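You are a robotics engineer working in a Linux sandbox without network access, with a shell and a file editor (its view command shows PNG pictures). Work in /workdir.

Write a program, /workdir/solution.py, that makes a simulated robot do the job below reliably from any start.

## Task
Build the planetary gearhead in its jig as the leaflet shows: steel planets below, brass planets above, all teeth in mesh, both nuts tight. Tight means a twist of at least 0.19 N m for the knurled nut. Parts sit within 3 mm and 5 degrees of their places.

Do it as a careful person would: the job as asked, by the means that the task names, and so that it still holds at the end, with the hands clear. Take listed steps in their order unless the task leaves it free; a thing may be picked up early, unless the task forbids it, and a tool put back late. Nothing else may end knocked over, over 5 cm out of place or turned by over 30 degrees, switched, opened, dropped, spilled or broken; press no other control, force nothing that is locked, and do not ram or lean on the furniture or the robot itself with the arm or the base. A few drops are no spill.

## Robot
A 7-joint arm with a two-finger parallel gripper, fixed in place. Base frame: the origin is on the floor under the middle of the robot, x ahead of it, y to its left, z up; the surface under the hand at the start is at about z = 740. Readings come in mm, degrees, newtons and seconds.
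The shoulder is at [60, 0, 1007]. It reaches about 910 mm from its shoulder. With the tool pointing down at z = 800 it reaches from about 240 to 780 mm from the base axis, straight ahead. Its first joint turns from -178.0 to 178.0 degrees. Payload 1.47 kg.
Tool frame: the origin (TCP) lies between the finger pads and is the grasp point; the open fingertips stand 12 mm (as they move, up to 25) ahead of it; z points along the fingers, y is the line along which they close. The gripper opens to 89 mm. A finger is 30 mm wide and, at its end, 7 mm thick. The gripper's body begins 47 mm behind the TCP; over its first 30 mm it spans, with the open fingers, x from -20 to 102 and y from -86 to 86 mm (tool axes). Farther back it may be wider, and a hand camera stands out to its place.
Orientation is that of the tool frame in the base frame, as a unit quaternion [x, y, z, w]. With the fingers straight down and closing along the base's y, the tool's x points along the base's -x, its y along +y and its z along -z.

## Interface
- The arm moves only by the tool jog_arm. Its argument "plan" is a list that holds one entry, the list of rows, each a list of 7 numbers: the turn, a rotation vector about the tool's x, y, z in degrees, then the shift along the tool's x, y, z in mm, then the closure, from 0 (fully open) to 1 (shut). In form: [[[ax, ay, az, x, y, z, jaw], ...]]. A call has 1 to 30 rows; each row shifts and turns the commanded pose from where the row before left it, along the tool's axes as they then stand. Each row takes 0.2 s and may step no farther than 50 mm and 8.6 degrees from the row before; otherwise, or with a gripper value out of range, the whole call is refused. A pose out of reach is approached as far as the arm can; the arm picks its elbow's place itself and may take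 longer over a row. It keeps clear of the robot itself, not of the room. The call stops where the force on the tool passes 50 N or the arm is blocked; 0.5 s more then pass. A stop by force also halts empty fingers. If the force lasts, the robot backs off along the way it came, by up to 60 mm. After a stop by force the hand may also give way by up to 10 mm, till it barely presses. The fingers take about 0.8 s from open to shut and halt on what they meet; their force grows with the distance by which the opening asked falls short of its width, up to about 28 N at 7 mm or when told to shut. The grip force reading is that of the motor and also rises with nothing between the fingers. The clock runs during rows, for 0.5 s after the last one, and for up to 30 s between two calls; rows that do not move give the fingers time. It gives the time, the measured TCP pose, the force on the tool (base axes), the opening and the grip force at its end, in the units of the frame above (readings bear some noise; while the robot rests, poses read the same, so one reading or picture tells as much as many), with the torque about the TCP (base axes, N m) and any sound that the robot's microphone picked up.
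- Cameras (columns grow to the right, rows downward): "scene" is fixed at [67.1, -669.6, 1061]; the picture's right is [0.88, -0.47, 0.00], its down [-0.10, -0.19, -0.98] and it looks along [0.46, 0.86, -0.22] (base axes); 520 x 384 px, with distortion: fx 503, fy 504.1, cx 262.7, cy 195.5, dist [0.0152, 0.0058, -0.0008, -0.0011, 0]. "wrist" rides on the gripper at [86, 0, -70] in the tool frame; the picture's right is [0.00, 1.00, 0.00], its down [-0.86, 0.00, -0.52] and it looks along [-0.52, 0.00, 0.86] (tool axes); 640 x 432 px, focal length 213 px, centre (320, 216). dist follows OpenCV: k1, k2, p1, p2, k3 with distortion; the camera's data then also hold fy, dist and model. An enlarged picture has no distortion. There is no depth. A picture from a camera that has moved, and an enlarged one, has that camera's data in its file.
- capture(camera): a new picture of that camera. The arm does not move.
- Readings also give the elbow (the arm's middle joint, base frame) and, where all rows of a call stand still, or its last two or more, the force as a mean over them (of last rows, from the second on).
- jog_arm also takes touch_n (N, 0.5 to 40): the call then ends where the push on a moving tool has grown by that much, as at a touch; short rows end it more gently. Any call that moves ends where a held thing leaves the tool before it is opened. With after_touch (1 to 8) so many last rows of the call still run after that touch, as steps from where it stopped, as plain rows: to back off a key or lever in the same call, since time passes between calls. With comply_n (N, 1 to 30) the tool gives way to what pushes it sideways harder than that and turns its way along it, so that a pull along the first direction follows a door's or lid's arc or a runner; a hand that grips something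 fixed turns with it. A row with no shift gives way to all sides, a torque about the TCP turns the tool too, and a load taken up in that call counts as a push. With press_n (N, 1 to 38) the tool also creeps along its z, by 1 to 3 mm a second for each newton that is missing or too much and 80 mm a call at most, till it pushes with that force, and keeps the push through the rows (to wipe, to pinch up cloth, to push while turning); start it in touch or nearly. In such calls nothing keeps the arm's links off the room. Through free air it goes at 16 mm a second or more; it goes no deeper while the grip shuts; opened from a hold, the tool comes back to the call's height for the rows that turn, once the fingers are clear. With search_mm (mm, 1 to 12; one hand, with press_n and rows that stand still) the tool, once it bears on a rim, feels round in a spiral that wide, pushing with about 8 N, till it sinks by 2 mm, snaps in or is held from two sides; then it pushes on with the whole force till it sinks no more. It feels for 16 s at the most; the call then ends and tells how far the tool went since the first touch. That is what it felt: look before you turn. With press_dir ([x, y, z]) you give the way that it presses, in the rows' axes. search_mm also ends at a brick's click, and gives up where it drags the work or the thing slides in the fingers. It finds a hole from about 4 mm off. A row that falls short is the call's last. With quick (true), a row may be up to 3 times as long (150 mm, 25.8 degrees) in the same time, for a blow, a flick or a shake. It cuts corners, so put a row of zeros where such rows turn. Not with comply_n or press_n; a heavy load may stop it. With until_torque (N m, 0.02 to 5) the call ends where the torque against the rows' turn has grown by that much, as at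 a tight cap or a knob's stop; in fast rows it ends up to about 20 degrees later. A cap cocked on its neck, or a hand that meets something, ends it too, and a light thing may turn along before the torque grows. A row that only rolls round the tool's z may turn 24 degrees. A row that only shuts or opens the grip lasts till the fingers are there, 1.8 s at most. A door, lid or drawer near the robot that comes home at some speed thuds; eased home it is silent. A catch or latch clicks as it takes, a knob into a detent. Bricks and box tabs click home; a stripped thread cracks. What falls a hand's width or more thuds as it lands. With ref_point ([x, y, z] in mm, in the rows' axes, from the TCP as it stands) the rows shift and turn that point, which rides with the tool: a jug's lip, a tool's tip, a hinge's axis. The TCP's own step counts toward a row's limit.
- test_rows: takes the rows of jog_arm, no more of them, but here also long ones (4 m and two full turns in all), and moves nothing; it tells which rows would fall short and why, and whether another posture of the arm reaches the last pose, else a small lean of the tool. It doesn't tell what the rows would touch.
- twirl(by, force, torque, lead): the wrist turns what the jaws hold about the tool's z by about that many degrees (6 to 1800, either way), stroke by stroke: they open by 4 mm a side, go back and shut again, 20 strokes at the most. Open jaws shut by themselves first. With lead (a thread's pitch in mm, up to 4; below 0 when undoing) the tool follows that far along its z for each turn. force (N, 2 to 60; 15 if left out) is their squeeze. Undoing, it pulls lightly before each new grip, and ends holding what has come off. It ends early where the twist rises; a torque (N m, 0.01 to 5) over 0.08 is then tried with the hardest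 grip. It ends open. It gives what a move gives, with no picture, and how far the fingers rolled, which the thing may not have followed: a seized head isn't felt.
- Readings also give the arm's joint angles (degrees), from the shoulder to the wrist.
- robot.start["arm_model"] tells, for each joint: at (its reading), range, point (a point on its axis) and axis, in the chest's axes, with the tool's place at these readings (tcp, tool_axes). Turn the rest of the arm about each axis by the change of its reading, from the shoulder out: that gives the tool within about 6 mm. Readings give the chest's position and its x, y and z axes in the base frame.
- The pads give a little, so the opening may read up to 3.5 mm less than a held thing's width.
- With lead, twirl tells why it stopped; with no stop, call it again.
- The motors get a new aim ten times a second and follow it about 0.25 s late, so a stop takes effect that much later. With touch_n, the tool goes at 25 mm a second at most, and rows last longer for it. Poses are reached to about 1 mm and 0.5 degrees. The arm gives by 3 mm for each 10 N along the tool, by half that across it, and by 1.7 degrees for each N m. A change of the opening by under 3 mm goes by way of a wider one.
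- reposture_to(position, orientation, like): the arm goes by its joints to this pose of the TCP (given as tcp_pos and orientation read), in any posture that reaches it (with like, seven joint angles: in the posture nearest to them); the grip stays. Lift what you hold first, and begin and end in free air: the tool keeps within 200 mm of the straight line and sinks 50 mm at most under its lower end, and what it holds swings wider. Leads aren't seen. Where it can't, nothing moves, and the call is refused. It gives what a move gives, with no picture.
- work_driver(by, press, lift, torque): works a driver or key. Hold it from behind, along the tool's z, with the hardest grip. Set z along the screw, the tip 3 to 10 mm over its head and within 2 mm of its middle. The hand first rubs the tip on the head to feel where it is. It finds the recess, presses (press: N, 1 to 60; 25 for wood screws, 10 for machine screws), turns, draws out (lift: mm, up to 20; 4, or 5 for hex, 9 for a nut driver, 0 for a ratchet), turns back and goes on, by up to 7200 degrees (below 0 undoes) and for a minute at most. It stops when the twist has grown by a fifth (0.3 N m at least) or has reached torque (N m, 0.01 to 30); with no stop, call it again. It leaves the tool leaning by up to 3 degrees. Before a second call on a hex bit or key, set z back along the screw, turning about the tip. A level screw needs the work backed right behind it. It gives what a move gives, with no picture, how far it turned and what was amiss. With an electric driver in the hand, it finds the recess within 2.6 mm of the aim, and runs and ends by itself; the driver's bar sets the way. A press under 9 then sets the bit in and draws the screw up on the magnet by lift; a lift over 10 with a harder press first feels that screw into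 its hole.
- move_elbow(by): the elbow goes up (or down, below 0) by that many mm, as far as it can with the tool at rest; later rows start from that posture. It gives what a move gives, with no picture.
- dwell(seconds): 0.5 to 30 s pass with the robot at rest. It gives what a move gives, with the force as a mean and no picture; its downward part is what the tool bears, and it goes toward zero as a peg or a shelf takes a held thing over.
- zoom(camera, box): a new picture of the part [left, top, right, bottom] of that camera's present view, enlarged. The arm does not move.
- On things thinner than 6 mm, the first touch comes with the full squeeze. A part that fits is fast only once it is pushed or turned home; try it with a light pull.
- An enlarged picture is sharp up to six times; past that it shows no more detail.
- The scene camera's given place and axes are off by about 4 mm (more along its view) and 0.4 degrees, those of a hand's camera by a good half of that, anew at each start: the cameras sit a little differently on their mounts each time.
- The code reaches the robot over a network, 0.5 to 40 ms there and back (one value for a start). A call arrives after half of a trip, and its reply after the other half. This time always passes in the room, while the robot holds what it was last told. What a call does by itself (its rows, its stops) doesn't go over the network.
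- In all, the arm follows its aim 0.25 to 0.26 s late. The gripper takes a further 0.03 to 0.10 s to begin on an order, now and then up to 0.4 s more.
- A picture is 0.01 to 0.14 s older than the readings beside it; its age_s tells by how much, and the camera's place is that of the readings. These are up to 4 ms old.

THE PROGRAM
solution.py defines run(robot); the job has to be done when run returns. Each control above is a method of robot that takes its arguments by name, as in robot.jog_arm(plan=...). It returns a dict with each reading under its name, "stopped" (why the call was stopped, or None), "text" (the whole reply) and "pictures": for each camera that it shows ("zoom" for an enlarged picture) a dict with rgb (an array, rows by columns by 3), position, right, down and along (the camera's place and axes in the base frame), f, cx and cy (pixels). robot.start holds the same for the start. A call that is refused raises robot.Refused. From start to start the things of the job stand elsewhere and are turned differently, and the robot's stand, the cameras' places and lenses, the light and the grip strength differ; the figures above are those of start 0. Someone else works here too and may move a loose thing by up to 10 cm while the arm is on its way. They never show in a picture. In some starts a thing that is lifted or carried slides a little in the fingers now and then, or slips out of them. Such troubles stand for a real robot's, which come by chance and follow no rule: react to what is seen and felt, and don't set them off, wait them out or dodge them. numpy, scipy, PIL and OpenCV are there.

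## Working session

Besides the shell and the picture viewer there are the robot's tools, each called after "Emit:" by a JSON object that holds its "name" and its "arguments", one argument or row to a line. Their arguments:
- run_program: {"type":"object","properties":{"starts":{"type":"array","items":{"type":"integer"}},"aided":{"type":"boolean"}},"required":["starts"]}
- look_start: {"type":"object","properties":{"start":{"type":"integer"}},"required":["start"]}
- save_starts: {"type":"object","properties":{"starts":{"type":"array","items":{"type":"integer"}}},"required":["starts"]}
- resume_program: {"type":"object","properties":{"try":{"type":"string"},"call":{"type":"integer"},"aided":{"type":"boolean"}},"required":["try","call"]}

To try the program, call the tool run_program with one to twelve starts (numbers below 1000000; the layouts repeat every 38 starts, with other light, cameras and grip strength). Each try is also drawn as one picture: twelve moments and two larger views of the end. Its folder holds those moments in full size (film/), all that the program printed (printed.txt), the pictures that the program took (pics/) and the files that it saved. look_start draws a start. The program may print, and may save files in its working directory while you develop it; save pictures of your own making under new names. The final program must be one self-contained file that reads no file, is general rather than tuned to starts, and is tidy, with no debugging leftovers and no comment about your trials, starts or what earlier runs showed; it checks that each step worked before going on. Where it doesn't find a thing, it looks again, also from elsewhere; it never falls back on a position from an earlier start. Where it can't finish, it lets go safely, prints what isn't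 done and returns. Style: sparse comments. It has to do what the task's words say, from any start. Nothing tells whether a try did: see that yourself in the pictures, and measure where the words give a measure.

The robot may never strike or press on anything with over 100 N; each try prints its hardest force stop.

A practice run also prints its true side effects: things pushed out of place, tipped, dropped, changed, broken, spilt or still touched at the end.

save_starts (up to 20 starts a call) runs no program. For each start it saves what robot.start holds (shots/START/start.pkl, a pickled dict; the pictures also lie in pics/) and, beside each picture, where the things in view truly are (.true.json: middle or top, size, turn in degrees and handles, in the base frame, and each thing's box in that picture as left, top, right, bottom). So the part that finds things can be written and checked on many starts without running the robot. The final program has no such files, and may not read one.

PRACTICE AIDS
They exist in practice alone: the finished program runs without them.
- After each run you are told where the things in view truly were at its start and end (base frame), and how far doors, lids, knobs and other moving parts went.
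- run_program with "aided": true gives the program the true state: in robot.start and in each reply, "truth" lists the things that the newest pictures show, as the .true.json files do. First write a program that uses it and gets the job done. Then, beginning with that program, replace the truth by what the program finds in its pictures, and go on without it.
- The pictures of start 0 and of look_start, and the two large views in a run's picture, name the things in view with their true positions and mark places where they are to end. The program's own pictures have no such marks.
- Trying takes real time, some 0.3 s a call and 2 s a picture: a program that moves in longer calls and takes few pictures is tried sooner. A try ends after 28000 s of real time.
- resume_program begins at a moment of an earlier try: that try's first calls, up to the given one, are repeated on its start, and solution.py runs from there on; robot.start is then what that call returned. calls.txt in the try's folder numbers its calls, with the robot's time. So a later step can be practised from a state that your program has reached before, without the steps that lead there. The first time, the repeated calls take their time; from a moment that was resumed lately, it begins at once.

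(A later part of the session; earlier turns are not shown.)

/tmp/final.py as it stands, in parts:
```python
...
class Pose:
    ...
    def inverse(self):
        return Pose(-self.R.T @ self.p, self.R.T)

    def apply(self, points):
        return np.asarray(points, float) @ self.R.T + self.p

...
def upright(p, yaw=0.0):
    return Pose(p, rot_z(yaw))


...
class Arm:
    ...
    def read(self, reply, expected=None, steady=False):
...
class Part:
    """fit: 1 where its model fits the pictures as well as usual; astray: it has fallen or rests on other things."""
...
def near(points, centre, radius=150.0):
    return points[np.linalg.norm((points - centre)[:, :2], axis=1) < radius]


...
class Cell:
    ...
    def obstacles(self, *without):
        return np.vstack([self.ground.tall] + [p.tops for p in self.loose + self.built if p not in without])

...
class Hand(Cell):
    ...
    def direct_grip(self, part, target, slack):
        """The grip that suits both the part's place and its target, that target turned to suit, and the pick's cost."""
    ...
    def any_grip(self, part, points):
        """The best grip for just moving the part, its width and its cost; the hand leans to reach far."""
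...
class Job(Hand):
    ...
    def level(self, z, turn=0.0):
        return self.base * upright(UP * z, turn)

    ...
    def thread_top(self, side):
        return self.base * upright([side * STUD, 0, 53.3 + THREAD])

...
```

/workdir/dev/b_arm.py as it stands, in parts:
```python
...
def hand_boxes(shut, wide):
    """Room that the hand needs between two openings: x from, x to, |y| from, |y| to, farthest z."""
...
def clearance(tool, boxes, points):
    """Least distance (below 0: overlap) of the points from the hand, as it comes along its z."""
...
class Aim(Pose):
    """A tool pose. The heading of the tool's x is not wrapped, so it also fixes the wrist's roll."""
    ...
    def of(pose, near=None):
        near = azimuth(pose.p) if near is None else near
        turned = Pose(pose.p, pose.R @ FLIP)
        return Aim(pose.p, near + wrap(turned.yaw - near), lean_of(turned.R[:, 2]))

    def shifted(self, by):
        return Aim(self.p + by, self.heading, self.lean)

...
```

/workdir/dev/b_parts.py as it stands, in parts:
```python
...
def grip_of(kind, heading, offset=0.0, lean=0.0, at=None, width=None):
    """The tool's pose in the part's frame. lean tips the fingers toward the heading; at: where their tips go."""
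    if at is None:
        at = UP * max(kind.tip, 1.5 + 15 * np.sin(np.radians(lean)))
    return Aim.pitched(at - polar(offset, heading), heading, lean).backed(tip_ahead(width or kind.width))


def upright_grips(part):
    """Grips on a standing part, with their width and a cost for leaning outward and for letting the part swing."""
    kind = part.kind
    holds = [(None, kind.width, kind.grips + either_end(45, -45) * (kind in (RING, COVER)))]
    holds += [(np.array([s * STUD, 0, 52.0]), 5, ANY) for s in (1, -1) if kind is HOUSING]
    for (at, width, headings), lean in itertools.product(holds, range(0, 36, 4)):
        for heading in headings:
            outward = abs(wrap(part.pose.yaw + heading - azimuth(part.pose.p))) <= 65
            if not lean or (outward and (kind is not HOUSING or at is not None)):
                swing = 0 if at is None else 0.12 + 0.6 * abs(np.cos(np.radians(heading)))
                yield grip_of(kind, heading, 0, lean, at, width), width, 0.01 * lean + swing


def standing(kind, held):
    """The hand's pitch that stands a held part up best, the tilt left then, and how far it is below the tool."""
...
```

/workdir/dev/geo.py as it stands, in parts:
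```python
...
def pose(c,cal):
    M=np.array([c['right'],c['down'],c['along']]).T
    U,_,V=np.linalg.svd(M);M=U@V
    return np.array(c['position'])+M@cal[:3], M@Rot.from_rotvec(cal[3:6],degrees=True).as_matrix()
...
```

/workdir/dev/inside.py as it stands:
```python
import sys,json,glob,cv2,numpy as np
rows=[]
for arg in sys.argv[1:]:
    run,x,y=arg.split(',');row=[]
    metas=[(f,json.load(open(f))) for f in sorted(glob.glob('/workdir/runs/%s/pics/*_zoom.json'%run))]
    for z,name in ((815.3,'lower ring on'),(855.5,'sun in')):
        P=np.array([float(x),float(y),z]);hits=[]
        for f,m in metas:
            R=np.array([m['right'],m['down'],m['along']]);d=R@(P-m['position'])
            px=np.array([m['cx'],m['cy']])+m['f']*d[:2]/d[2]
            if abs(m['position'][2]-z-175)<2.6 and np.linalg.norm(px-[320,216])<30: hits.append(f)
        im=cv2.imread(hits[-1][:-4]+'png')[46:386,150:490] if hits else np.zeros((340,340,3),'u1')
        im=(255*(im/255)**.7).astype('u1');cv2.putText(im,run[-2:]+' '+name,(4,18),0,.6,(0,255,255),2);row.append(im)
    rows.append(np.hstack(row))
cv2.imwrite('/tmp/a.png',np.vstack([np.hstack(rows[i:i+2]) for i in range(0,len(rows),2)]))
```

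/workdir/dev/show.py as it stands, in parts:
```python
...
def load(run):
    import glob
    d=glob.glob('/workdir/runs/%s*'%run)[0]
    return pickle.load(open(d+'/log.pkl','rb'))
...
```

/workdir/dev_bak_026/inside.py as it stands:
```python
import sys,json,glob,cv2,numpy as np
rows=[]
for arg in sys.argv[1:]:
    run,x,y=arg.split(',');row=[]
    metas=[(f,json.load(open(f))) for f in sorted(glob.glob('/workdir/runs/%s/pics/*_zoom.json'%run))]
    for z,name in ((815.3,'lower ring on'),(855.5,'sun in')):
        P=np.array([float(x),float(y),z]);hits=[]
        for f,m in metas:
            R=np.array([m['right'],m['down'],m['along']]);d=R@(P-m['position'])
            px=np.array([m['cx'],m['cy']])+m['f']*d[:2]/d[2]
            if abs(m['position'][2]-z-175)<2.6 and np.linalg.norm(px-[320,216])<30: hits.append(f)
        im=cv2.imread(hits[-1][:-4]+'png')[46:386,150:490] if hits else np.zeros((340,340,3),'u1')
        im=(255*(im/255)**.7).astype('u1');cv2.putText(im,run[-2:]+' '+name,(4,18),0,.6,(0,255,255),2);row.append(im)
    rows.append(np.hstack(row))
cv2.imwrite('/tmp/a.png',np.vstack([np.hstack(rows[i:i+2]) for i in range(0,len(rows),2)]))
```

View /tmp/b.png

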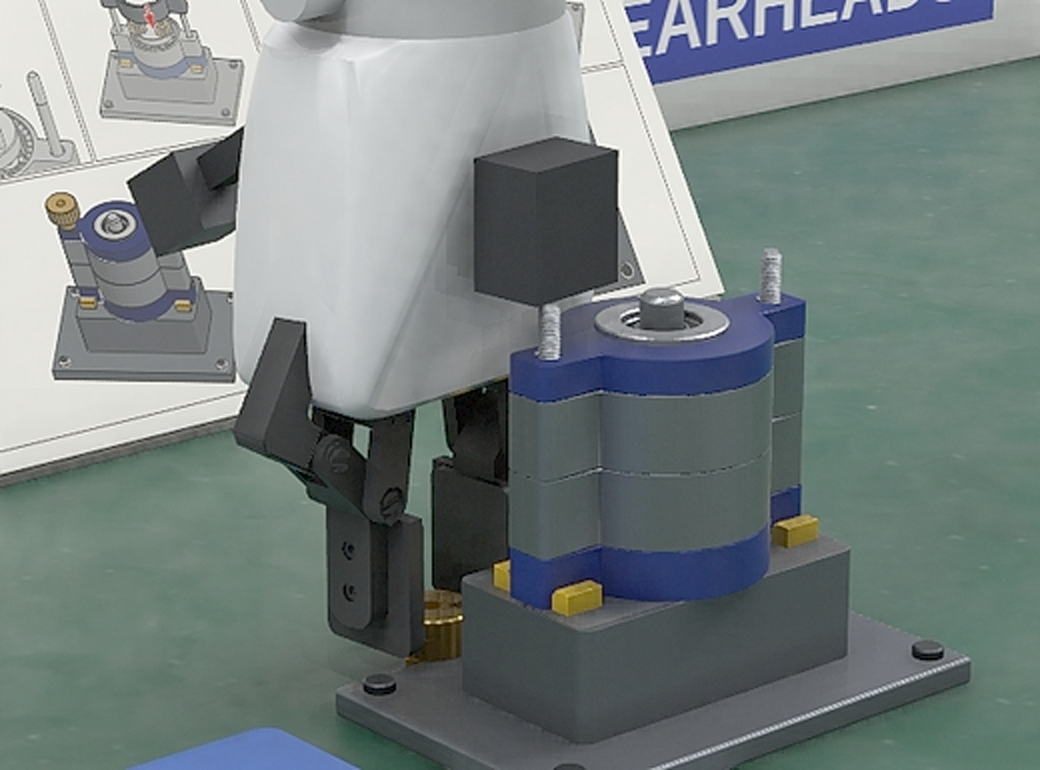

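```bash
cd /workdir && python3 - <<'E'
import json,numpy as np
from scipy.spatial.transform import Rotation
from scipy.optimize import least_squares
m=json.load(open('/workdir/runs/029_start50/pics/399_zoom.json'))
C=np.array([m['right'],m['down'],m['along']])
def pr(P):
    d=C@(np.array(P,float)-m['position']);return 2*(np.array([m['cx'],m['cy']])+m['f']*d[:2]/d[2])
off=np.array([771,251])-pr([540,10,861]);print('off',off,pr([540,90,861])+off)
R=Rotation.from_quat([0.998, 0.061, -0.001, 0.002]).as_matrix();p=np.array([595.4,85.7,779.2])
def res(v):
    x,w,z,h=v
    return np.r_[pr(p+R@[x,-w,z])+off-[538,306],pr(p+R@[x,w,z])+off-[617,283],pr(p+R@[x,-w,z-h])+off-[537,171],pr(p+R@[x,w,z-h])+off-[618,150]]
s=least_squares(res,[-55,15,-82,40]);print(s.x,s.fun.round(1))
E
grep -n "(-48, 104" dev/*.py; cat dev/final.py | head -30; sed -n 476,535p solution.py
```

```text
off [-3.20426702 -2.84146949] [550.9570957  305.16443761]
[-54.51781925  15.64484412 -82.26109322  36.12723968] [-0.2  1.2 -0.1 -1.2  0.7  0.7 -0.4 -0.7]
dev/b_arm.py:34:             (-24, 30, -1, 52, -47), (28, 104, -1, 22, -47), (-48, 104, -1, 56, -77)]
"""Builds the clean solution: drops logging statements (and blocks that hold nothing else)."""
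import ast,sys
src=''.join(open('/workdir/dev/%s.py'%f).read().rstrip('\n')+'\n\n\n' for f in ('a_vision','b_arm','b_parts','b_find','c_task')).rstrip('\n')+'\n'
def is_log(n):
    if isinstance(n,ast.Expr) and isinstance(n.value,ast.Call):
        return ast.unparse(n.value.func) in ('note','keep_fit','self.robot.capture')
    if isinstance(n,(ast.For,ast.If)) and not n.orelse: return all(map(is_log,n.body))
    return False
drop=set()
for n in ast.walk(ast.parse(src)):
    if isinstance(n,ast.stmt) and is_log(n): drop|=set(range(n.lineno,n.end_lineno+1))
out=''.join(l for i,l in enumerate(src.splitlines(True),1) if i not in drop)
out=out.replace('self.name, self.shape, self.body = name, SHAPES','self.shape, self.body = SHAPES')
ast.parse(out)
open(sys.argv[1],'w').write(out)
for i,l in enumerate(out.splitlines(),1):
    if len(l)>120: print(i,len(l),l)
print(len(out.splitlines()),'lines')
    @staticmethod
    def pitched(p, heading, pitch):
        """The fingers are tipped toward the heading, which lifts the camera."""
        return Aim(p, heading, polar(-pitch, heading + 90))

    @staticmethod
    def of(pose, near=None):
        near = azimuth(pose.p) if near is None else near
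        turned = Pose(pose.p, pose.R @ FLIP)
        return Aim(pose.p, near + wrap(turned.yaw - near), lean_of(turned.R[:, 2]))

    def shifted(self, by):
        return Aim(self.p + by, self.heading, self.lean)

    def at_height(self, z):
        return self.shifted(UP * (z - self.p[2]))

    def backed(self, by):
        return self.shifted(-by * self.R[:, 2])

    def toward(self, other, t, turn=None):
        turn = t if turn is None else turn
        return Aim(self.p + t * (other.p - self.p), self.heading + turn * (other.heading - self.heading),
                   self.lean + turn * (other.lean - self.lean))

    def wrist(self):
        """The wrist's place, from the shoulder."""
        flange = self.p - 247.0 * self.R[:, 2]
        inward = SHOULDER - flange
        return flange + 76.0 * unit(inward - (inward @ self.R[:, 2]) * self.R[:, 2]) - SHOULDER

    def stretch(self):
        return float(np.linalg.norm(self.wrist()))

    def bend(self):
        """Angle between the forearm and the tool, below 0 where the wrist has flipped over."""
        way, span = unit(self.wrist()), self.stretch()
        along = np.clip((span ** 2 + FOREARM ** 2 - UPPER_ARM ** 2) / (2 * span * FOREARM), -1, 1)
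        across, over, z = np.sqrt(1 - along ** 2), unit(UP - way[2] * way), self.R[:, 2]
        angle = np.degrees(np.arccos((along * way - across * over) @ z))
        return float(angle if (across * way + along * over) @ z < 0.1 else -angle)

    def limb_room(self, points):
        """Least distance of the points from the wrist and the forearm."""
        joints = [self.backed(120).p, self.backed(270).p, SHOULDER + self.wrist(), SHOULDER]
        line = np.vstack([np.linspace(a, b, 15) for a, b in zip(joints, joints[1:])])
        return float(cKDTree(line).query(points)[0].min()) - 60.0

    def in_reach(self):
        return (STRETCH[0] < self.stretch() < STRETCH[1] - 4 and self.bend() > 26
                and abs(azimuth(self.p) - self.heading) + np.linalg.norm(self.lean) <= ROLL_LIMIT)

    def pulled_in(self):
        """The nearest aim at this height that the arm reaches."""
        turn = azimuth(self.p)
        aim = Aim(self.p, turn + np.clip(self.heading - turn, -ROLL_LIMIT, ROLL_LIMIT), self.lean)
        for _ in range(3):
            aim = aim.shifted(polar(np.clip(aim.stretch(), *STRETCH) - aim.stretch(), turn))
        return aim
```

```bash
cd /workdir && sed -i 's/(-48, 104, -1, 56, -77)\]/(-48, 104, -1, 56, -77), (-57, -40, -1, 18, -80)]/' dev/b_arm.py && python3 dev/final.py /tmp/v4.py && cp final_v3.py.txt /tmp/v3.py && diff /tmp/v3.py /tmp/v4.py; cd /tmp && timeout 100 python3 - <<'E'
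import numpy as np, types, importlib
for name in ('v3','v4'):
    S=importlib.import_module(name)
    j=S.Job.__new__(S.Job);j.ground=types.SimpleNamespace(tall=np.zeros((0,3)));j.failed=[]
    j.jig=S.upright([540,50,740],90);j.base=S.upright([540,50,794],90)
    j.built=[S.Part(S.JIG,j.jig),S.Part(S.HOUSING,j.jig.shifted(S.UP*26)),S.Part(S.RING,j.level(0)),S.Part(S.RING,j.level(21.5)),S.Part(S.SUN,j.level(29)),S.Part(S.COVER,j.level(43))]
    for xy in ((595,85),(595,50),(595,10),(600,90),(485,85),(485,50),(540,137),(540,-37)):
        nut=S.Part(S.NUT,S.upright([*xy,740],3));j.loose=[nut]
        g,t,c=j.direct_grip(nut,j.thread_top(1),0);a=S.Aim.of(nut.pose*g)
        g2,w,c2=j.any_grip(nut,S.near(j.obstacles(nut),nut.pose.p,220));b=S.Aim.of(nut.pose*g2)
        B=importlib.import_module('v4').hand_boxes(25,33)
        print(name,xy,'direct h%.0f cost %.2f clr %.1f box %.1f'%(a.heading,c,S.clearance(a,B,j.obstacles(nut)),S.clearance(a,B[[0,5]]+[[0,0,0,0,-10],[0,0,0,0,0]],j.obstacles(nut))),'| any h%.0f lean %.0f cost %.2f clr %.1f'%(b.heading,np.linalg.norm(b.lean),c2,S.clearance(b,B,j.obstacles(nut))))
E
```

```text
2049 lines
441c441
<              (-24, 30, -1, 52, -47), (28, 104, -1, 22, -47), (-48, 104, -1, 56, -77)]
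---
>              (-24, 30, -1, 52, -47), (28, 104, -1, 22, -47), (-48, 104, -1, 56, -77), (-57, -40, -1, 18, -80)]
v3 (595, 85) direct h3 cost 2.72 clr -5.2 box -5.2 | any h3 lean 0 cost 2.72 clr -5.2
v3 (595, 50) direct h3 cost 2.72 clr -2.1 box -2.1 | any h3 lean 0 cost 2.72 clr -2.1
v3 (595, 10) direct h-12 cost 2.72 clr -6.2 box -6.2 | any h-12 lean 0 cost 2.72 clr -6.2
v3 (600, 90) direct h3 cost 2.72 clr 0.0 box 0.0 | any h3 lean 0 cost 2.72 clr 0.0
v3 (485, 85) direct h168 cost 2.75 clr -4.4 box -4.4 | any h168 lean 0 cost 2.75 clr -4.4
v3 (485, 50) direct h153 cost 32.89 clr -5.0 box 1.0 | any h-42 lean 32 cost 11.40 clr -2.8
v3 (540, 137) direct h93 cost 16.30 clr -6.4 box -6.4 | any h-42 lean 16 cost 4.07 clr -0.7
v3 (540, -37) direct h-87 cost 16.30 clr -6.4 box -6.4 | any h48 lean 32 cost 2.93 clr 0.1
v4 (595, 85) direct h18 cost 3.06 clr -0.2 box 0.1 | any h18 lean 0 cost 4.52 clr -0.2
v4 (595, 50) direct h3 cost 7.81 clr -2.1 box -2.1 | any h3 lean 0 cost 7.81 clr -2.1
v4 (595, 10) direct h-27 cost 7.24 clr -2.0 box 4.0 | any h-27 lean 0 cost 7.86 clr -2.0
v4 (600, 90) direct h3 cost 2.72 clr 0.0 box 0.0 | any h3 lean 0 cost 2.88 clr 0.0
v4 (485, 85) direct h153 cost 22.54 clr -4.2 box 1.9 | any h-42 lean 28 cost 12.86 clr -3.1
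v4 (485, 50) direct h153 cost 32.89 clr -5.0 box 1.0 | any h-42 lean 32 cost 11.40 clr -2.8
v4 (540, 137) direct h108 cost 58.97 clr -6.2 box -5.9 | any h-42 lean 16 cost 4.07 clr -0.7
v4 (540, -37) direct h-72 cost 58.97 clr -6.2 box -5.9 | any h48 lean 32 cost 2.93 clr 0.1
```

```bash
cd /workdir && for r in runs/027* runs/028*; do echo $r $(stat -c %y $r/solution.py | cut -c12-19) $(stat -c %y $r/pics/003_zoom.png | cut -c12-19) $(stat -c %y $r/film.png | cut -c12-19); done
python3 - <<'E'
import glob
for f in glob.glob('/workdir/dev/b_parts.py'):
    s=open(f).read()
    for a,b in (("1.5 + 15 * np.sin(np.radians(lean))","1.5 + 15 * np.sin(np.radians(abs(lean)))"),
                ("itertools.product(holds, range(0, 36, 4))","itertools.product(holds, range(-12 * (kind.radius < 13), 36, 4))"),
                ("0.01 * lean + swing","0.01 * abs(lean) + swing"),
                ("a cost for leaning outward and for","a cost for leaning and for")):
        assert s.count(a)==1,a
        s=s.replace(a,b)
    open(f,'w').write(s)
E
python3 dev/final.py /tmp/v4.py; diff /tmp/v3.py /tmp/v4.py; cd /tmp && timeout 100 python3 - <<'E'
import numpy as np, types, importlib
for name in ('v4',):
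    S=importlib.import_module(name)
    j=S.Job.__new__(S.Job);j.ground=types.SimpleNamespace(tall=np.zeros((0,3)));j.failed=[]
    j.jig=S.upright([540,50,740],90);j.base=S.upright([540,50,794],90)
    j.built=[S.Part(S.JIG,j.jig),S.Part(S.HOUSING,j.jig.shifted(S.UP*26)),S.Part(S.RING,j.level(0)),S.Part(S.RING,j.level(21.5)),S.Part(S.SUN,j.level(29)),S.Part(S.COVER,j.level(43))]
    for K in (S.NUT,S.BRASS):
      for xy in ((595,85),(595,50),(598,10)):
        nut=S.Part(K,S.upright([xy[0]+4*(K is S.BRASS),xy[1],740],3));j.loose=[nut]
        g2,w,c2=j.any_grip(nut,S.near(j.obstacles(nut),nut.pose.p,220));b=S.Aim.of(nut.pose*g2)
        B=S.hand_boxes(w,w+8)
        print(K.label,xy,'| any h%.0f lean %s cost %.2f clr %.1f'%(b.heading,b.lean.round(),c2,S.clearance(b,B,j.obstacles(nut))),S.standing(K,g2.inverse()))
E
```

```text
runs/027_start44 14:27:45 00:00:00 00:00:00
runs/027_start62 14:27:44 00:00:00
runs/027_start72 14:27:45 00:00:00
runs/027_start75 14:27:44 00:00:00
runs/028_start42 15:28:30 00:00:00 00:00:00
runs/028_start45 15:28:30 00:00:00
runs/028_start50 15:28:30 00:00:00 00:00:00
runs/028_start52 15:28:30 00:00:00
runs/028_start53 15:29:18 00:00:00
runs/028_start55 15:29:19 00:00:00
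2049 lines
441c441
<              (-24, 30, -1, 52, -47), (28, 104, -1, 22, -47), (-48, 104, -1, 56, -77)]
---
>              (-24, 30, -1, 52, -47), (28, 104, -1, 22, -47), (-48, 104, -1, 56, -77), (-57, -40, -1, 18, -80)]
812c812
<         at = UP * max(kind.tip, 1.5 + 15 * np.sin(np.radians(lean)))
---
>         at = UP * max(kind.tip, 1.5 + 15 * np.sin(np.radians(abs(lean))))
817c817
<     """Grips on a standing part, with their width and a cost for leaning outward and for letting the part swing."""
---
>     """Grips on a standing part, with their width and a cost for leaning and for letting the part swing."""
821c821
<     for (at, width, headings), lean in itertools.product(holds, range(0, 36, 4)):
---
>     for (at, width, headings), lean in itertools.product(holds, range(-12 * (kind.radius < 13), 36, 4)):
826c826
<                 yield grip_of(kind, heading, 0, lean, at, width), width, 0.01 * lean + swing
---
>                 yield grip_of(kind, heading, 0, lean, at, width), width, 0.01 * abs(lean) + swing
knurled nut (595, 85) | any h3 lean [-1. 12.  0.] cost 1.46 clr 1.4 (np.float64(-12.0), np.float64(0.0), np.float64(33.34464944031863))
knurled nut (595, 50) | any h3 lean [-1. 12.  0.] cost 1.45 clr 1.4 (np.float64(-12.0), np.float64(0.0), np.float64(33.34464944031863))
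knurled nut (598, 10) | any h3 lean [-1. 12.  0.] cost 1.10 clr 2.0 (np.float64(-12.0), np.float64(0.0), np.float64(33.34464944031863))
brass planet (595, 85) | any h-12 lean [ 2. 12. -0.] cost 9.21 clr -2.4 (np.float64(-12.0), np.float64(0.0), np.float64(28.77014227194964))
brass planet (595, 50) | any h-12 lean [ 2. 12. -0.] cost 9.36 clr -2.4 (np.float64(-12.0), np.float64(0.0), np.float64(28.77014227194964))
brass planet (598, 10) | any h-12 lean [ 2. 12. -0.] cost 6.89 clr -1.8 (np.float64(-12.0), np.float64(0.0), np.float64(28.77014227194964))
stat: cannot statx 'runs/027_start62/pics/003_zoom.png': No such file or directory
stat: cannot statx 'runs/027_start72/pics/003_zoom.png': No such file or directory
stat: cannot statx 'runs/027_start75/pics/003_zoom.png': No such file or directory
stat: cannot statx 'runs/028_start45/pics/003_zoom.png': No such file or directory
stat: cannot statx 'runs/028_start52/pics/003_zoom.png': No such file or directory
stat: cannot statx 'runs/028_start53/pics/003_zoom.png': No such file or directory
stat: cannot statx 'runs/028_start55/pics/003_zoom.png': No such file or directory
```

```bash
cd /workdir && python3 - <<'E'
f='/workdir/dev/b_parts.py'
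s=open(f).read()
for a,b in (("    for (at, width, headings), lean in itertools.product(holds, range(-12 * (kind.radius < 13), 36, 4)):\n",
             "    ways = [(0, lean) for lean in range(0, 36, 4)]\n    ways += itertools.product((8, -8), range(-12, 13, 6)) if kind.radius < 13 else []\n    for (at, width, headings), (offset, lean) in itertools.product(holds, ways):\n"),
            ("yield grip_of(kind, heading, 0, lean, at, width), width, 0.01 * abs(lean) + swing",
             "cost = 0.01 * abs(lean) + 0.025 * abs(offset) + swing\n                yield grip_of(kind, heading, offset, lean, at, width), width, cost"),
            ("a cost for leaning and for letting the part swing.","a cost for a leaning or off-centre hand and a swinging part.")):
    assert s.count(a)==1,a
    s=s.replace(a,b)
open(f,'w').write(s)
E
python3 dev/final.py /tmp/v4.py; diff /tmp/v3.py /tmp/v4.py; cd /tmp && timeout 100 python3 - <<'E'
import numpy as np, types, importlib,time
for name in ('v4',):
    S=importlib.import_module(name)
    j=S.Job.__new__(S.Job);j.ground=types.SimpleNamespace(tall=np.zeros((0,3)));j.failed=[]
    j.jig=S.upright([540,50,740],90);j.base=S.upright([540,50,794],90)
    full=[S.Part(S.JIG,j.jig),S.Part(S.HOUSING,j.jig.shifted(S.UP*26)),S.Part(S.RING,j.level(0)),S.Part(S.RING,j.level(21.5)),S.Part(S.SUN,j.level(29)),S.Part(S.COVER,j.level(43))]
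    for K in (S.NUT,S.BRASS):
      j.built=full if K is S.NUT else full[:3]
      d=55 if K is S.NUT else 57
      for xy in ((540+d,85),(540+d,50),(540+d,10),(540-d,85),(540-d,50),(540,50+d+28),(700,200),(785,-28)):
        nut=S.Part(K,S.upright([*xy,740],3));j.loose=[nut];t=time.time()
        g2,w,c2=j.any_grip(nut,S.near(j.obstacles(nut),nut.pose.p,220));b=S.Aim.of(nut.pose*g2)
        B=S.hand_boxes(w,w+8)
        print(K.label,xy,'| any h%.0f cost %.2f clr %.1f'%(b.heading,c2,S.clearance(b,B,j.obstacles(nut))),np.round(S.standing(K,g2.inverse())),g2.inverse().apply(S.UP*10).round(1),round(time.time()-t,1))
E
```

```text
2052 lines
441c441
<              (-24, 30, -1, 52, -47), (28, 104, -1, 22, -47), (-48, 104, -1, 56, -77)]
---
>              (-24, 30, -1, 52, -47), (28, 104, -1, 22, -47), (-48, 104, -1, 56, -77), (-57, -40, -1, 18, -80)]
812c812
<         at = UP * max(kind.tip, 1.5 + 15 * np.sin(np.radians(lean)))
---
>         at = UP * max(kind.tip, 1.5 + 15 * np.sin(np.radians(abs(lean))))
817c817
<     """Grips on a standing part, with their width and a cost for leaning outward and for letting the part swing."""
---
>     """Grips on a standing part, with their width and a cost for a leaning or off-centre hand and a swinging part."""
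821c821,823
<     for (at, width, headings), lean in itertools.product(holds, range(0, 36, 4)):
---
>     ways = [(0, lean) for lean in range(0, 36, 4)]
>     ways += itertools.product((8, -8), range(-12, 13, 6)) if kind.radius < 13 else []
>     for (at, width, headings), (offset, lean) in itertools.product(holds, ways):
826c828,829
<                 yield grip_of(kind, heading, 0, lean, at, width), width, 0.01 * lean + swing
---
>                 cost = 0.01 * abs(lean) + 0.025 * abs(offset) + swing
>                 yield grip_of(kind, heading, offset, lean, at, width), width, cost
knurled nut (595, 85) | any h3 cost 0.90 clr 3.1 [-12.   0.  33.] [-8.  -0.  25.6] 0.8
knurled nut (595, 50) | any h3 cost 0.90 clr 3.1 [-12.   0.  33.] [-8.  -0.  25.6] 0.9
knurled nut (595, 10) | any h3 cost 0.90 clr 3.1 [-12.   0.  33.] [-8.  -0.  25.6] 0.8
knurled nut (485, 85) | any h153 cost 2.95 clr 0.0 [ 0.  0. 34.] [-8.  -0.  23.9] 0.7
knurled nut (485, 50) | any h153 cost 2.95 clr 0.0 [ 0.  0. 34.] [-8.  -0.  23.9] 0.9
knurled nut (540, 133) | any h78 cost 1.02 clr 2.7 [-12.   0.  33.] [-8.   0.  25.6] 0.7
knurled nut (700, 200) | any h18 cost 0.00 clr 25.0 [ 0.  0. 34.] [ 0.   0.  23.9] 0.1
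knurled nut (785, -28) | any h3 cost 0.04 clr 25.0 [ 4.  0. 34.] [ 0.1  0.  23.9] 0.1
brass planet (597, 85) | any h-12 cost 3.30 clr -0.2 [-12.   0.  29.] [-8.9  0.  21.4] 0.2
brass planet (597, 50) | any h-12 cost 3.53 clr -0.3 [-12.   0.  29.] [-8.9  0.  21.4] 0.2
brass planet (597, 10) | any h-12 cost 3.44 clr -0.3 [-12.   0.  29.] [-8.9  0.  21.4] 0.2
brass planet (483, 85) | any h168 cost 3.34 clr -0.3 [ 0.  0. 29.] [-8.  -0.  19.5] 0.2
brass planet (483, 50) | any h-42 cost 4.02 clr -0.6 [32.  0. 30.] [ 0.3  0.  24.5] 0.2
brass planet (540, 135) | any h78 cost 1.76 clr 1.3 [-12.   0.  29.] [-8.9  0.  21.4] 0.2
brass planet (700, 200) | any h18 cost 0.00 clr 25.0 [ 0.  0. 29.] [ 0.   0.  19.5] 0.1
brass planet (785, -28) | any h-12 cost 0.04 clr 25.0 [ 4.  0. 29.] [ 0.4 -0.  19.5] 0.0
```

```bash
cd /workdir && cp /tmp/v4.py solution.py && cp /tmp/v4.py final_v4.py.txt && python3 -c "import solution"
```

```text
(no output)
```

Emit:
{"name": "run_program", "arguments": {
  "starts": [88,39,47,57]
}}

```text
start 88: the program ran to its end; ended at 1380 s after 553 calls; force stops 0; side effects: none; picture: runs/030_start88/film.png
truly, at the start (base frame, mm): output housing middle [614.0, 184.0, 788.0], turned 64.0 degrees; output carrier middle [343.0, 275.0, 772.0], turned -112.0 degrees; middle carrier middle [620.0, 392.0, 756.0], turned -50.0 degrees; sun gear middle [452.0, 99.0, 756.0], turned -99.0 degrees; steel planet gear middle [443.0, 51.0, 746.0], turned 151.0 degrees; steel planet gear middle [438.0, 158.0, 746.0], turned -102.0 degrees; steel planet gear middle [474.0, -166.0, 746.0], turned -120.0 degrees; toothed ring middle [619.0, -131.0, 751.0], turned -156.0 degrees; brass planet gear middle [393.0, 43.0, 746.0], turned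 -71.0 degrees; brass planet gear middle [382.0, -121.0, 746.0], turned 83.0 degrees; brass planet gear middle [454.0, -112.0, 746.0], turned 45.0 degrees; toothed ring middle [361.0, -30.0, 751.0], turned -160.0 degrees; input cover middle [695.0, 41.0, 746.0], turned 173.0 degrees; knurled nut middle [595.0, 85.0, 750.0], turned 33.0 degrees; knurled nut middle [506.0, -322.0, 750.0], turned 4.0 degrees; carrier stand middle [515.0, 245.0, 752.0], turned -90.0 degrees
truly, at the end (base frame, mm): output housing middle [540.0, 50.0, 813.0], turned 90.0 degrees; sun gear middle [540.0, 51.0, 840.0], turned 178.0 degrees; toothed ring middle [540.0, 51.0, 826.0], turned -90.0 degrees; toothed ring middle [540.0, 50.0, 805.0], turned 90.0 degrees; input cover middle [540.0, 51.0, 843.0], turned -90.0 degrees; knurled nut middle [540.0, 90.0, 857.0], turned -18.0 degrees; knurled nut middle [540.0, 10.0, 857.0], turned -11.0 degrees; carrier stand middle [515.0, 245.0, 752.0], turned -90.0 degrees; leaflet middle [899.0, -17.0, 873.0], turned -89.0 degrees
In place: output housing.
In place: output carrier.
In place: steel planet.
In place: steel planet.
In place: steel planet.
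In place: toothed ring.
In place: middle carrier.
In place: brass planet.
In place: brass planet.
Mishap: the brass planet is no longer where it was.
In place: brass planet.
In place: toothed ring.
In place: sun gear.
In place: input cover.
In place: knurled nut.
In place: knurled nut.
Both nuts are tight.

start 39: the program ran to its end; ended at 1241 s after 518 calls; force stops 0; side effects: none; picture: runs/030_start39/film.png
truly, at the start (base frame, mm): output housing middle [711.0, 73.0, 788.0], turned -124.0 degrees; output carrier middle [376.0, 155.0, 772.0], turned 23.0 degrees; middle carrier middle [610.0, 329.0, 756.0], turned 142.0 degrees; sun gear middle [602.0, 240.0, 756.0], turned 144.0 degrees; steel planet gear middle [546.0, -192.0, 746.0], turned 35.0 degrees; steel planet gear middle [496.0, -288.0, 746.0], turned 24.0 degrees; steel planet gear middle [494.0, -246.0, 746.0], turned 61.0 degrees; toothed ring middle [620.0, -181.0, 751.0], turned -107.0 degrees; brass planet gear middle [424.0, 2.0, 746.0], turned -5.0 degrees; brass planet gear middle [382.0, -42.0, 746.0], turned -174.0 degrees; brass planet gear middle [324.0, -188.0, 746.0], turned 134.0 degrees; toothed ring middle [618.0, -365.0, 751.0], turned 58.0 degrees; input cover middle [670.0, -67.0, 746.0], turned -20.0 degrees; knurled nut middle [443.0, -141.0, 750.0], turned -166.0 degrees; knurled nut middle [729.0, -154.0, 750.0], turned -31.0 degrees; carrier stand middle [515.0, 145.0, 752.0], turned -90.0 degrees
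truly, at the end (base frame, mm): output housing middle [540.0, -49.0, 813.0], turned 90.0 degrees; sun gear middle [540.0, -49.0, 840.0], turned 107.0 degrees; toothed ring middle [540.0, -50.0, 805.0], turned -90.0 degrees; toothed ring middle [540.0, -50.0, 826.0], turned 90.0 degrees; input cover middle [540.0, -49.0, 843.0], turned -90.0 degrees; knurled nut middle [540.0, -89.0, 857.0], turned 146.0 degrees; knurled nut middle [540.0, -9.0, 857.0], turned 2.0 degrees; carrier stand middle [515.0, 145.0, 752.0], turned -90.0 degrees; leaflet middle [891.0, -75.0, 873.0], turned -92.0 degrees
In place: output housing.
In place: output carrier.
In place: steel planet.
In place: steel planet.
In place: steel planet.
In place: toothed ring.
In place: middle carrier.
In place: brass planet.
In place: brass planet.
In place: brass planet.
In place: toothed ring.
In place: sun gear.
In place: input cover.
In place: knurled nut.
In place: knurled nut.
Both nuts are tight.

start 47: the program ran to its end; ended at 1537 s after 618 calls; force stops 0; side effects: none; picture: runs/030_start47/film.png
truly, at the start (base frame, mm): output housing middle [764.0, 311.0, 788.0], turned 125.0 degrees; output carrier middle [654.0, 314.0, 772.0], turned -77.0 degrees; middle carrier middle [502.0, 344.0, 756.0], turned -76.0 degrees; sun gear middle [550.0, 448.0, 756.0], turned 111.0 degrees; steel planet gear middle [577.0, -278.0, 746.0], turned -135.0 degrees; steel planet gear middle [780.0, 44.0, 746.0], turned -21.0 degrees; steel planet gear middle [422.0, -37.0, 746.0], turned -49.0 degrees; toothed ring middle [714.0, 16.0, 751.0], turned 100.0 degrees; brass planet gear middle [412.0, -122.0, 746.0], turned -12.0 degrees; brass planet gear middle [628.0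, -293.0, 746.0], turned -169.0 degrees; brass planet gear middle [501.0, 88.0, 746.0], turned -82.0 degrees; toothed ring middle [732.0, -121.0, 751.0], turned -49.0 degrees; input cover middle [385.0, 67.0, 746.0], turned 118.0 degrees; knurled nut middle [702.0, -310.0, 750.0], turned 61.0 degrees; knurled nut middle [452.0, -313.0, 750.0], turned -80.0 degrees; carrier stand middle [565.0, 195.0, 752.0], turned -90.0 degrees
truly, at the end (base frame, mm): output housing middle [590.0, 0.0, 813.0], turned 90.0 degrees; sun gear middle [590.0, 0.0, 840.0], turned 61.0 degrees; toothed ring middle [591.0, 1.0, 805.0], turned 90.0 degrees; toothed ring middle [591.0, 0.0, 826.0], turned -90.0 degrees; input cover middle [591.0, 0.0, 843.0], turned 90.0 degrees; knurled nut middle [590.0, -40.0, 857.0], turned 29.0 degrees; knurled nut middle [590.0, 40.0, 857.0], turned -94.0 degrees; carrier stand middle [565.0, 195.0, 752.0], turned -90.0 degrees
In place: output housing.
In place: output carrier.
In place: steel planet.
In place: steel planet.
Mishap: the steel planet has tipped in the fingers.
In place: steel planet.
In place: toothed ring.
In place: middle carrier.
In place: brass planet.
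In place: brass planet.
In place: brass planet.
In place: toothed ring.
In place: sun gear.
In place: input cover.
In place: knurled nut.
In place: knurled nut.
Both nuts are tight.

start 57: the program ran to its end; ended at 1552 s after 632 calls; force stops 0; side effects: none; picture: runs/030_start57/film.png
truly, at the start (base frame, mm): output housing middle [553.0, 264.0, 788.0], turned 88.0 degrees; output carrier middle [648.0, 170.0, 772.0], turned 16.0 degrees; middle carrier middle [491.0, 15.0, 756.0], turned -24.0 degrees; sun gear middle [820.0, 108.0, 756.0], turned 27.0 degrees; steel planet gear middle [561.0, -234.0, 746.0], turned -96.0 degrees; steel planet gear middle [564.0, -303.0, 746.0], turned 86.0 degrees; steel planet gear middle [552.0, -353.0, 746.0], turned -135.0 degrees; toothed ring middle [706.0, -240.0, 751.0], turned -80.0 degrees; brass planet gear middle [525.0, -71.0, 746.0], turned -18.0 degrees; brass planet gear middle [522.0, -175.0, 746.0], turned 130.0 degrees; brass planet gear middle [578.0, -115.0, 746.0], turned 147.0 degrees; toothed ring middle [442.0, -279.0, 751.0], turned -174.0 degrees; input cover middle [774.0, -9.0, 746.0], turned -69.0 degrees; knurled nut middle [445.0, -178.0, 750.0], turned -29.0 degrees; knurled nut middle [786.0, -95.0, 750.0], turned -95.0 degrees; carrier stand middle [621.0, 92.0, 752.0], turned -96.0 degrees
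truly, at the end (base frame, mm): output housing middle [640.0, -100.0, 813.0], turned -90.0 degrees; sun gear middle [640.0, -100.0, 840.0], turned -75.0 degrees; toothed ring middle [640.0, -100.0, 805.0], turned -90.0 degrees; toothed ring middle [640.0, -100.0, 826.0], turned 90.0 degrees; input cover middle [640.0, -100.0, 843.0], turned -90.0 degrees; knurled nut middle [640.0, -60.0, 857.0], turned -62.0 degrees; knurled nut middle [640.0, -140.0, 857.0], turned -149.0 degrees; carrier stand middle [621.0, 92.0, 752.0], turned -96.0 degrees
In place: output housing.
In place: output carrier.
In place: steel planet.
In place: steel planet.
In place: steel planet.
In place: toothed ring.
In place: middle carrier.
In place: brass planet.
In place: brass planet.
In place: brass planet.
In place: toothed ring.
In place: sun gear.
In place: input cover.
In place: knurled nut.
In place: knurled nut.
Both nuts are tight.
```

```bash
cd /workdir && python3 dev/inside.py 030_start88,540,50 030_start39,540,-50 030_start47,590,0 030_start57,640,-100 && cp /tmp/a.png /tmp/i1.png && python3 dev/inside.py 028_start42,590,50 028_start45,590,100 028_start50,540,50 028_start52,540,0 028_start53,540,50 028_start55,540,150 && cp /tmp/a.png /tmp/i2.png && python3 - <<'E'
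import cv2,glob,json,numpy as np
runs={'028_start42':(590,50),'028_start45':(590,100),'028_start50':(540,50),'028_start52':(540,0),'028_start53':(540,50),'028_start55':(540,150),'030_start88':(540,50),'030_start39':(540,-50),'030_start47':(590,0),'030_start57':(640,-100)}
ims=[]
for r in runs:
    im=cv2.imread('/workdir/runs/%s/film.png'%r)[400:600,984:1256]
    fs=sorted(glob.glob('/workdir/runs/%s/film/*.png'%r)+glob.glob('/workdir/runs/%s/film/*.jpg'%r))
    if r.endswith('42'): print([f.split('/')[-1] for f in fs])
    if len(fs)>=12: im=cv2.imread(fs[11])
    im=cv2.resize(im,(440,325));im=(255*(im/255)**.7).astype('u1');cv2.putText(im,r[-2:],(390,315),0,.9,(0,255,255),2);ims.append(im)
ims+=[np.zeros_like(ims[0])]*2
cv2.imwrite('/tmp/e.png',np.vstack([np.hstack(ims[i:i+4]) for i in (0,4,8)]))
E
cmp solution.py final_v4.py.txt && cmp solution.py runs/030_start88/solution.py && echo same; grep -n "^import\|^from\|open(\|truth\|imwrite\|pickle\|np.load\|np.save\|print(" solution.py; grep -n "#" solution.py
```

```text
['00_0s.png', '01_34s.png', '02_61s.png', '03_121s.png', '04_176s.png', '05_222s.png', '06_320s.png', '07_397s.png', '08_547s.png', '09_964s.png', '10_1069s.png', '11_1206s.png']
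same
2:import functools
3:import itertools
4:import re
6:import cv2
7:import numpy as np
8:from scipy.optimize import least_squares
9:from scipy.spatial import cKDTree
10:from scipy.spatial.transform import Rotation
1879:                print(f'While setting a part down: {trouble}.')
1892:                print(f'Mishap: {trouble}.')
1931:                print(f'In place: {kind.label}.')
1934:                print(f'Mishap: {trouble}.')
2038:        print('Both nuts are tight.')
2047:        print(f'Not finished: {trouble}. Not built in: {", ".join(left) or "nothing"}. The nuts may not be tight.')
2052:            print(f'While clearing the hand: {trouble}.')
16:# ---------------------------------------------------------------- geometry
80:# ---------------------------------------------------------------- edge models
209:# ---------------------------------------------------------------- pictures
343:# ---------------------------------------------------------------- the jig and the camera's mount
408:# ---------------------------------------------------------------- the arm
643:# ---------------------------------------------------------------- the parts
880:# ---------------------------------------------------------------- finding things
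1137:        # Steel mirrors the blue and green around it.
1253:# ---------------------------------------------------------------- the work cell
1555:# ---------------------------------------------------------------- handling
1790:# ---------------------------------------------------------------- the job
```

View /tmp/i1.png

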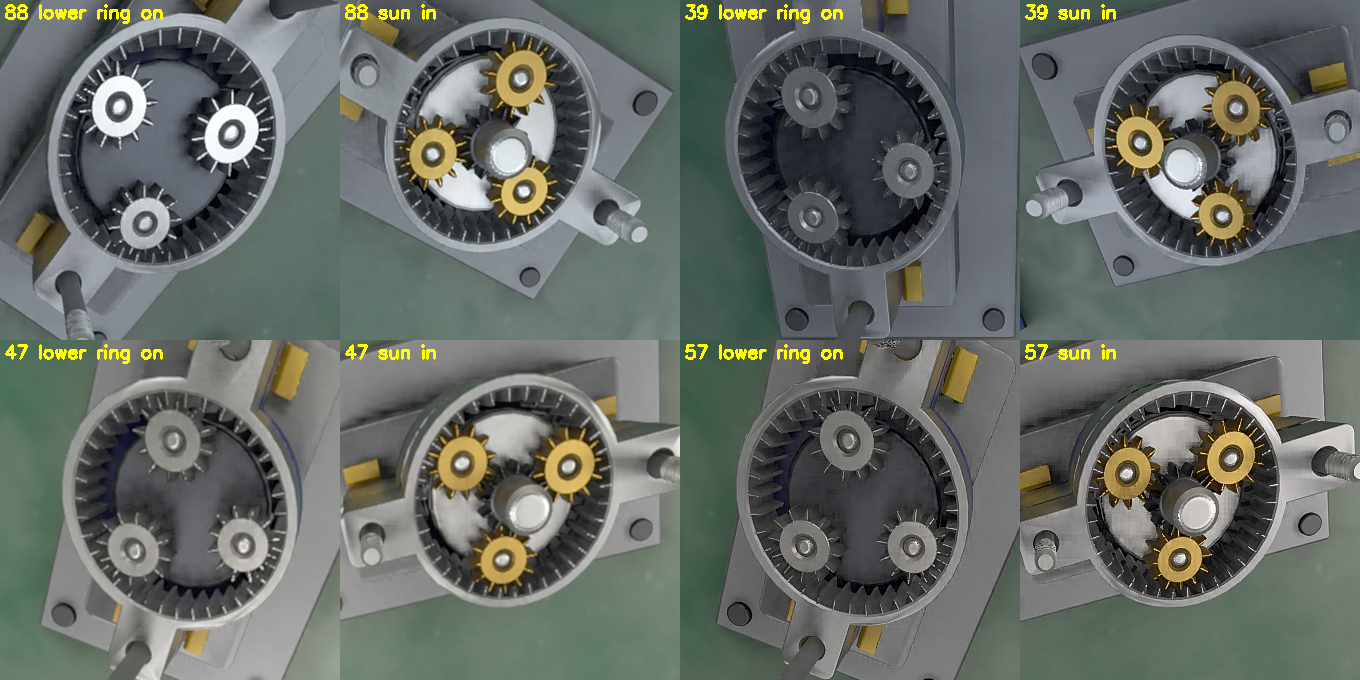

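View /tmp/i2.png

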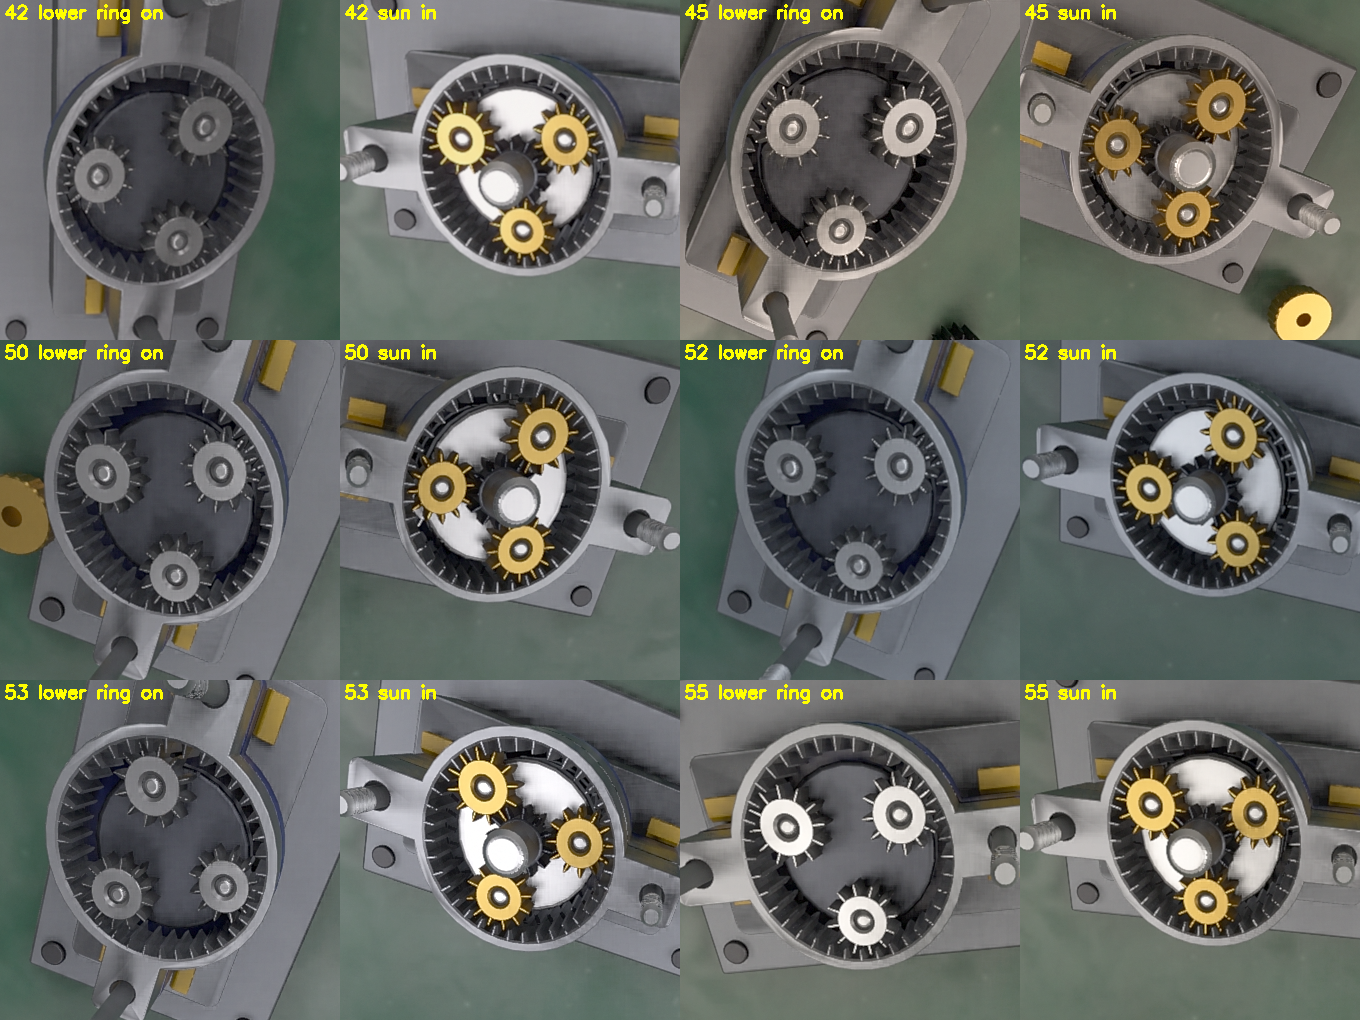

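View /tmp/e.png

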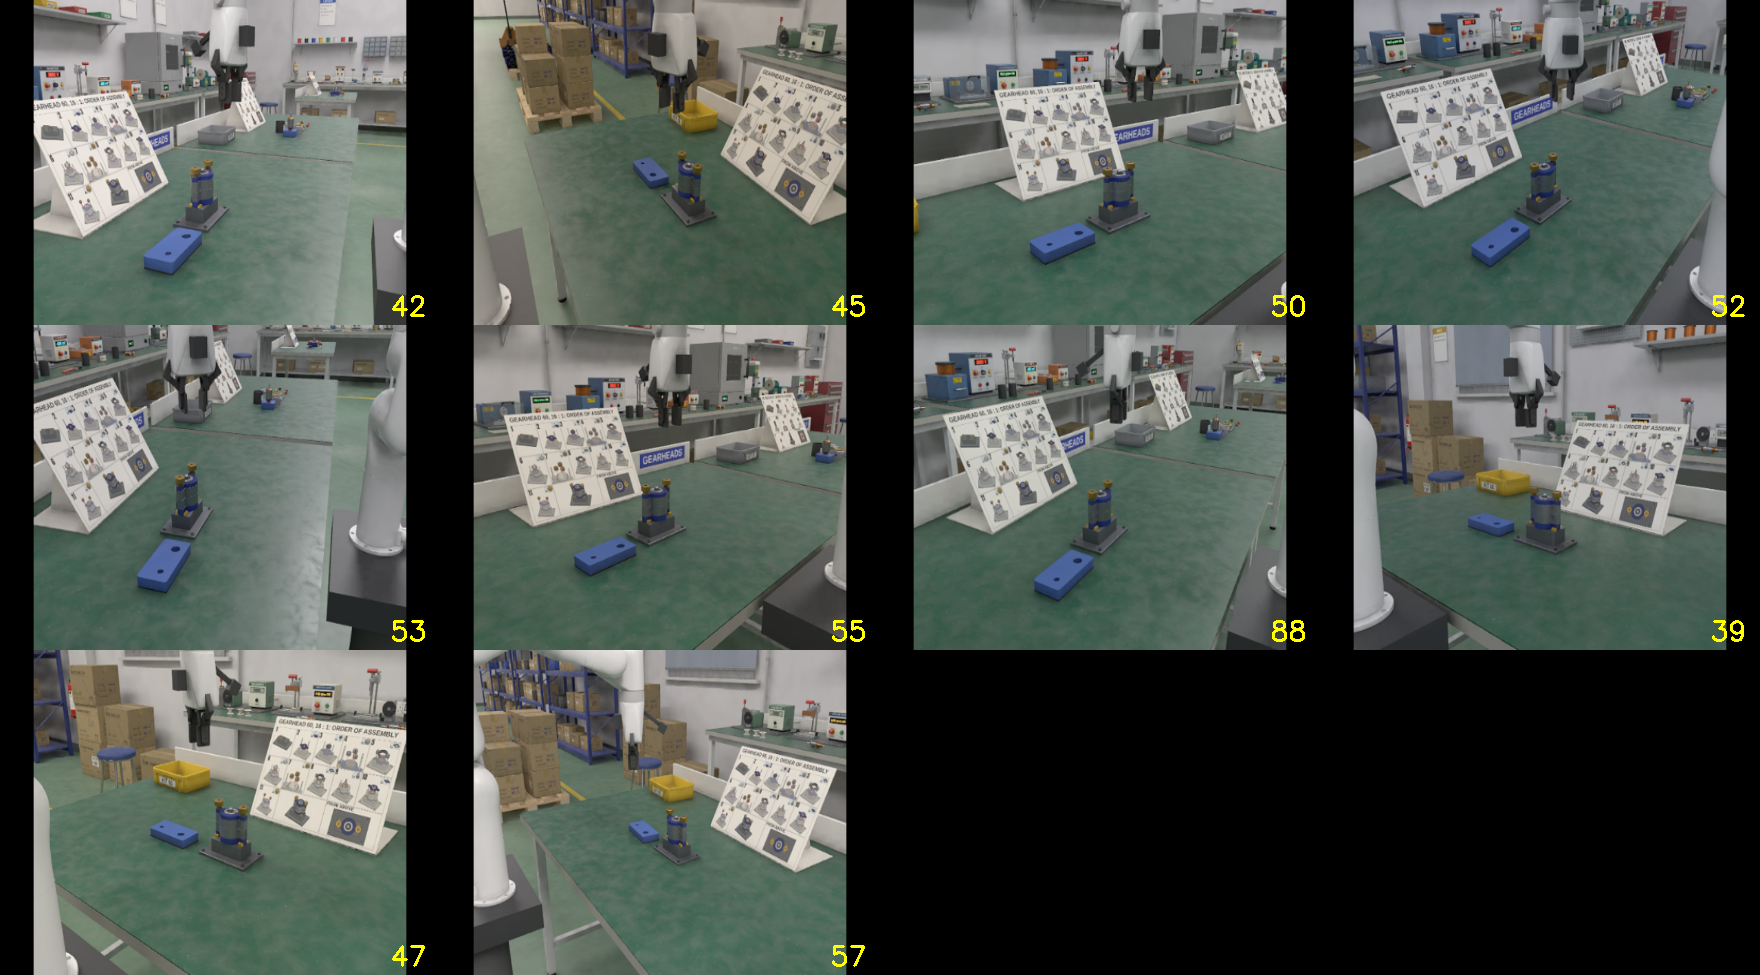

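```bash
cd /workdir && python3 - <<'E'
import json,glob,numpy as np
T=np.array([[0,1,0],[-.857,0,-.515],[-.515,0,.857]])
fs=sorted(glob.glob('/workdir/runs/030_start88/pics/*_zoom.json'));print(fs[-1])
for f in fs:
    m=json.load(open(f));R=np.array([m['right'],m['down'],m['along']]).T@T
    p=np.array(m['position'])-R@[86,0,-70]
    if np.hypot(p[0]-595,p[1]-85)<30 and p[2]<815: print(f[-13:],p.round(1),'lean %.0f'%np.degrees(np.arccos(min(1,-R[2,2]))))
E
```

```text
/workdir/runs/030_start88/pics/550_zoom.json
427_zoom.json [611.3  89.7 796.2] lean 12
431_zoom.json [608.5  87.7 774.5] lean 12
```

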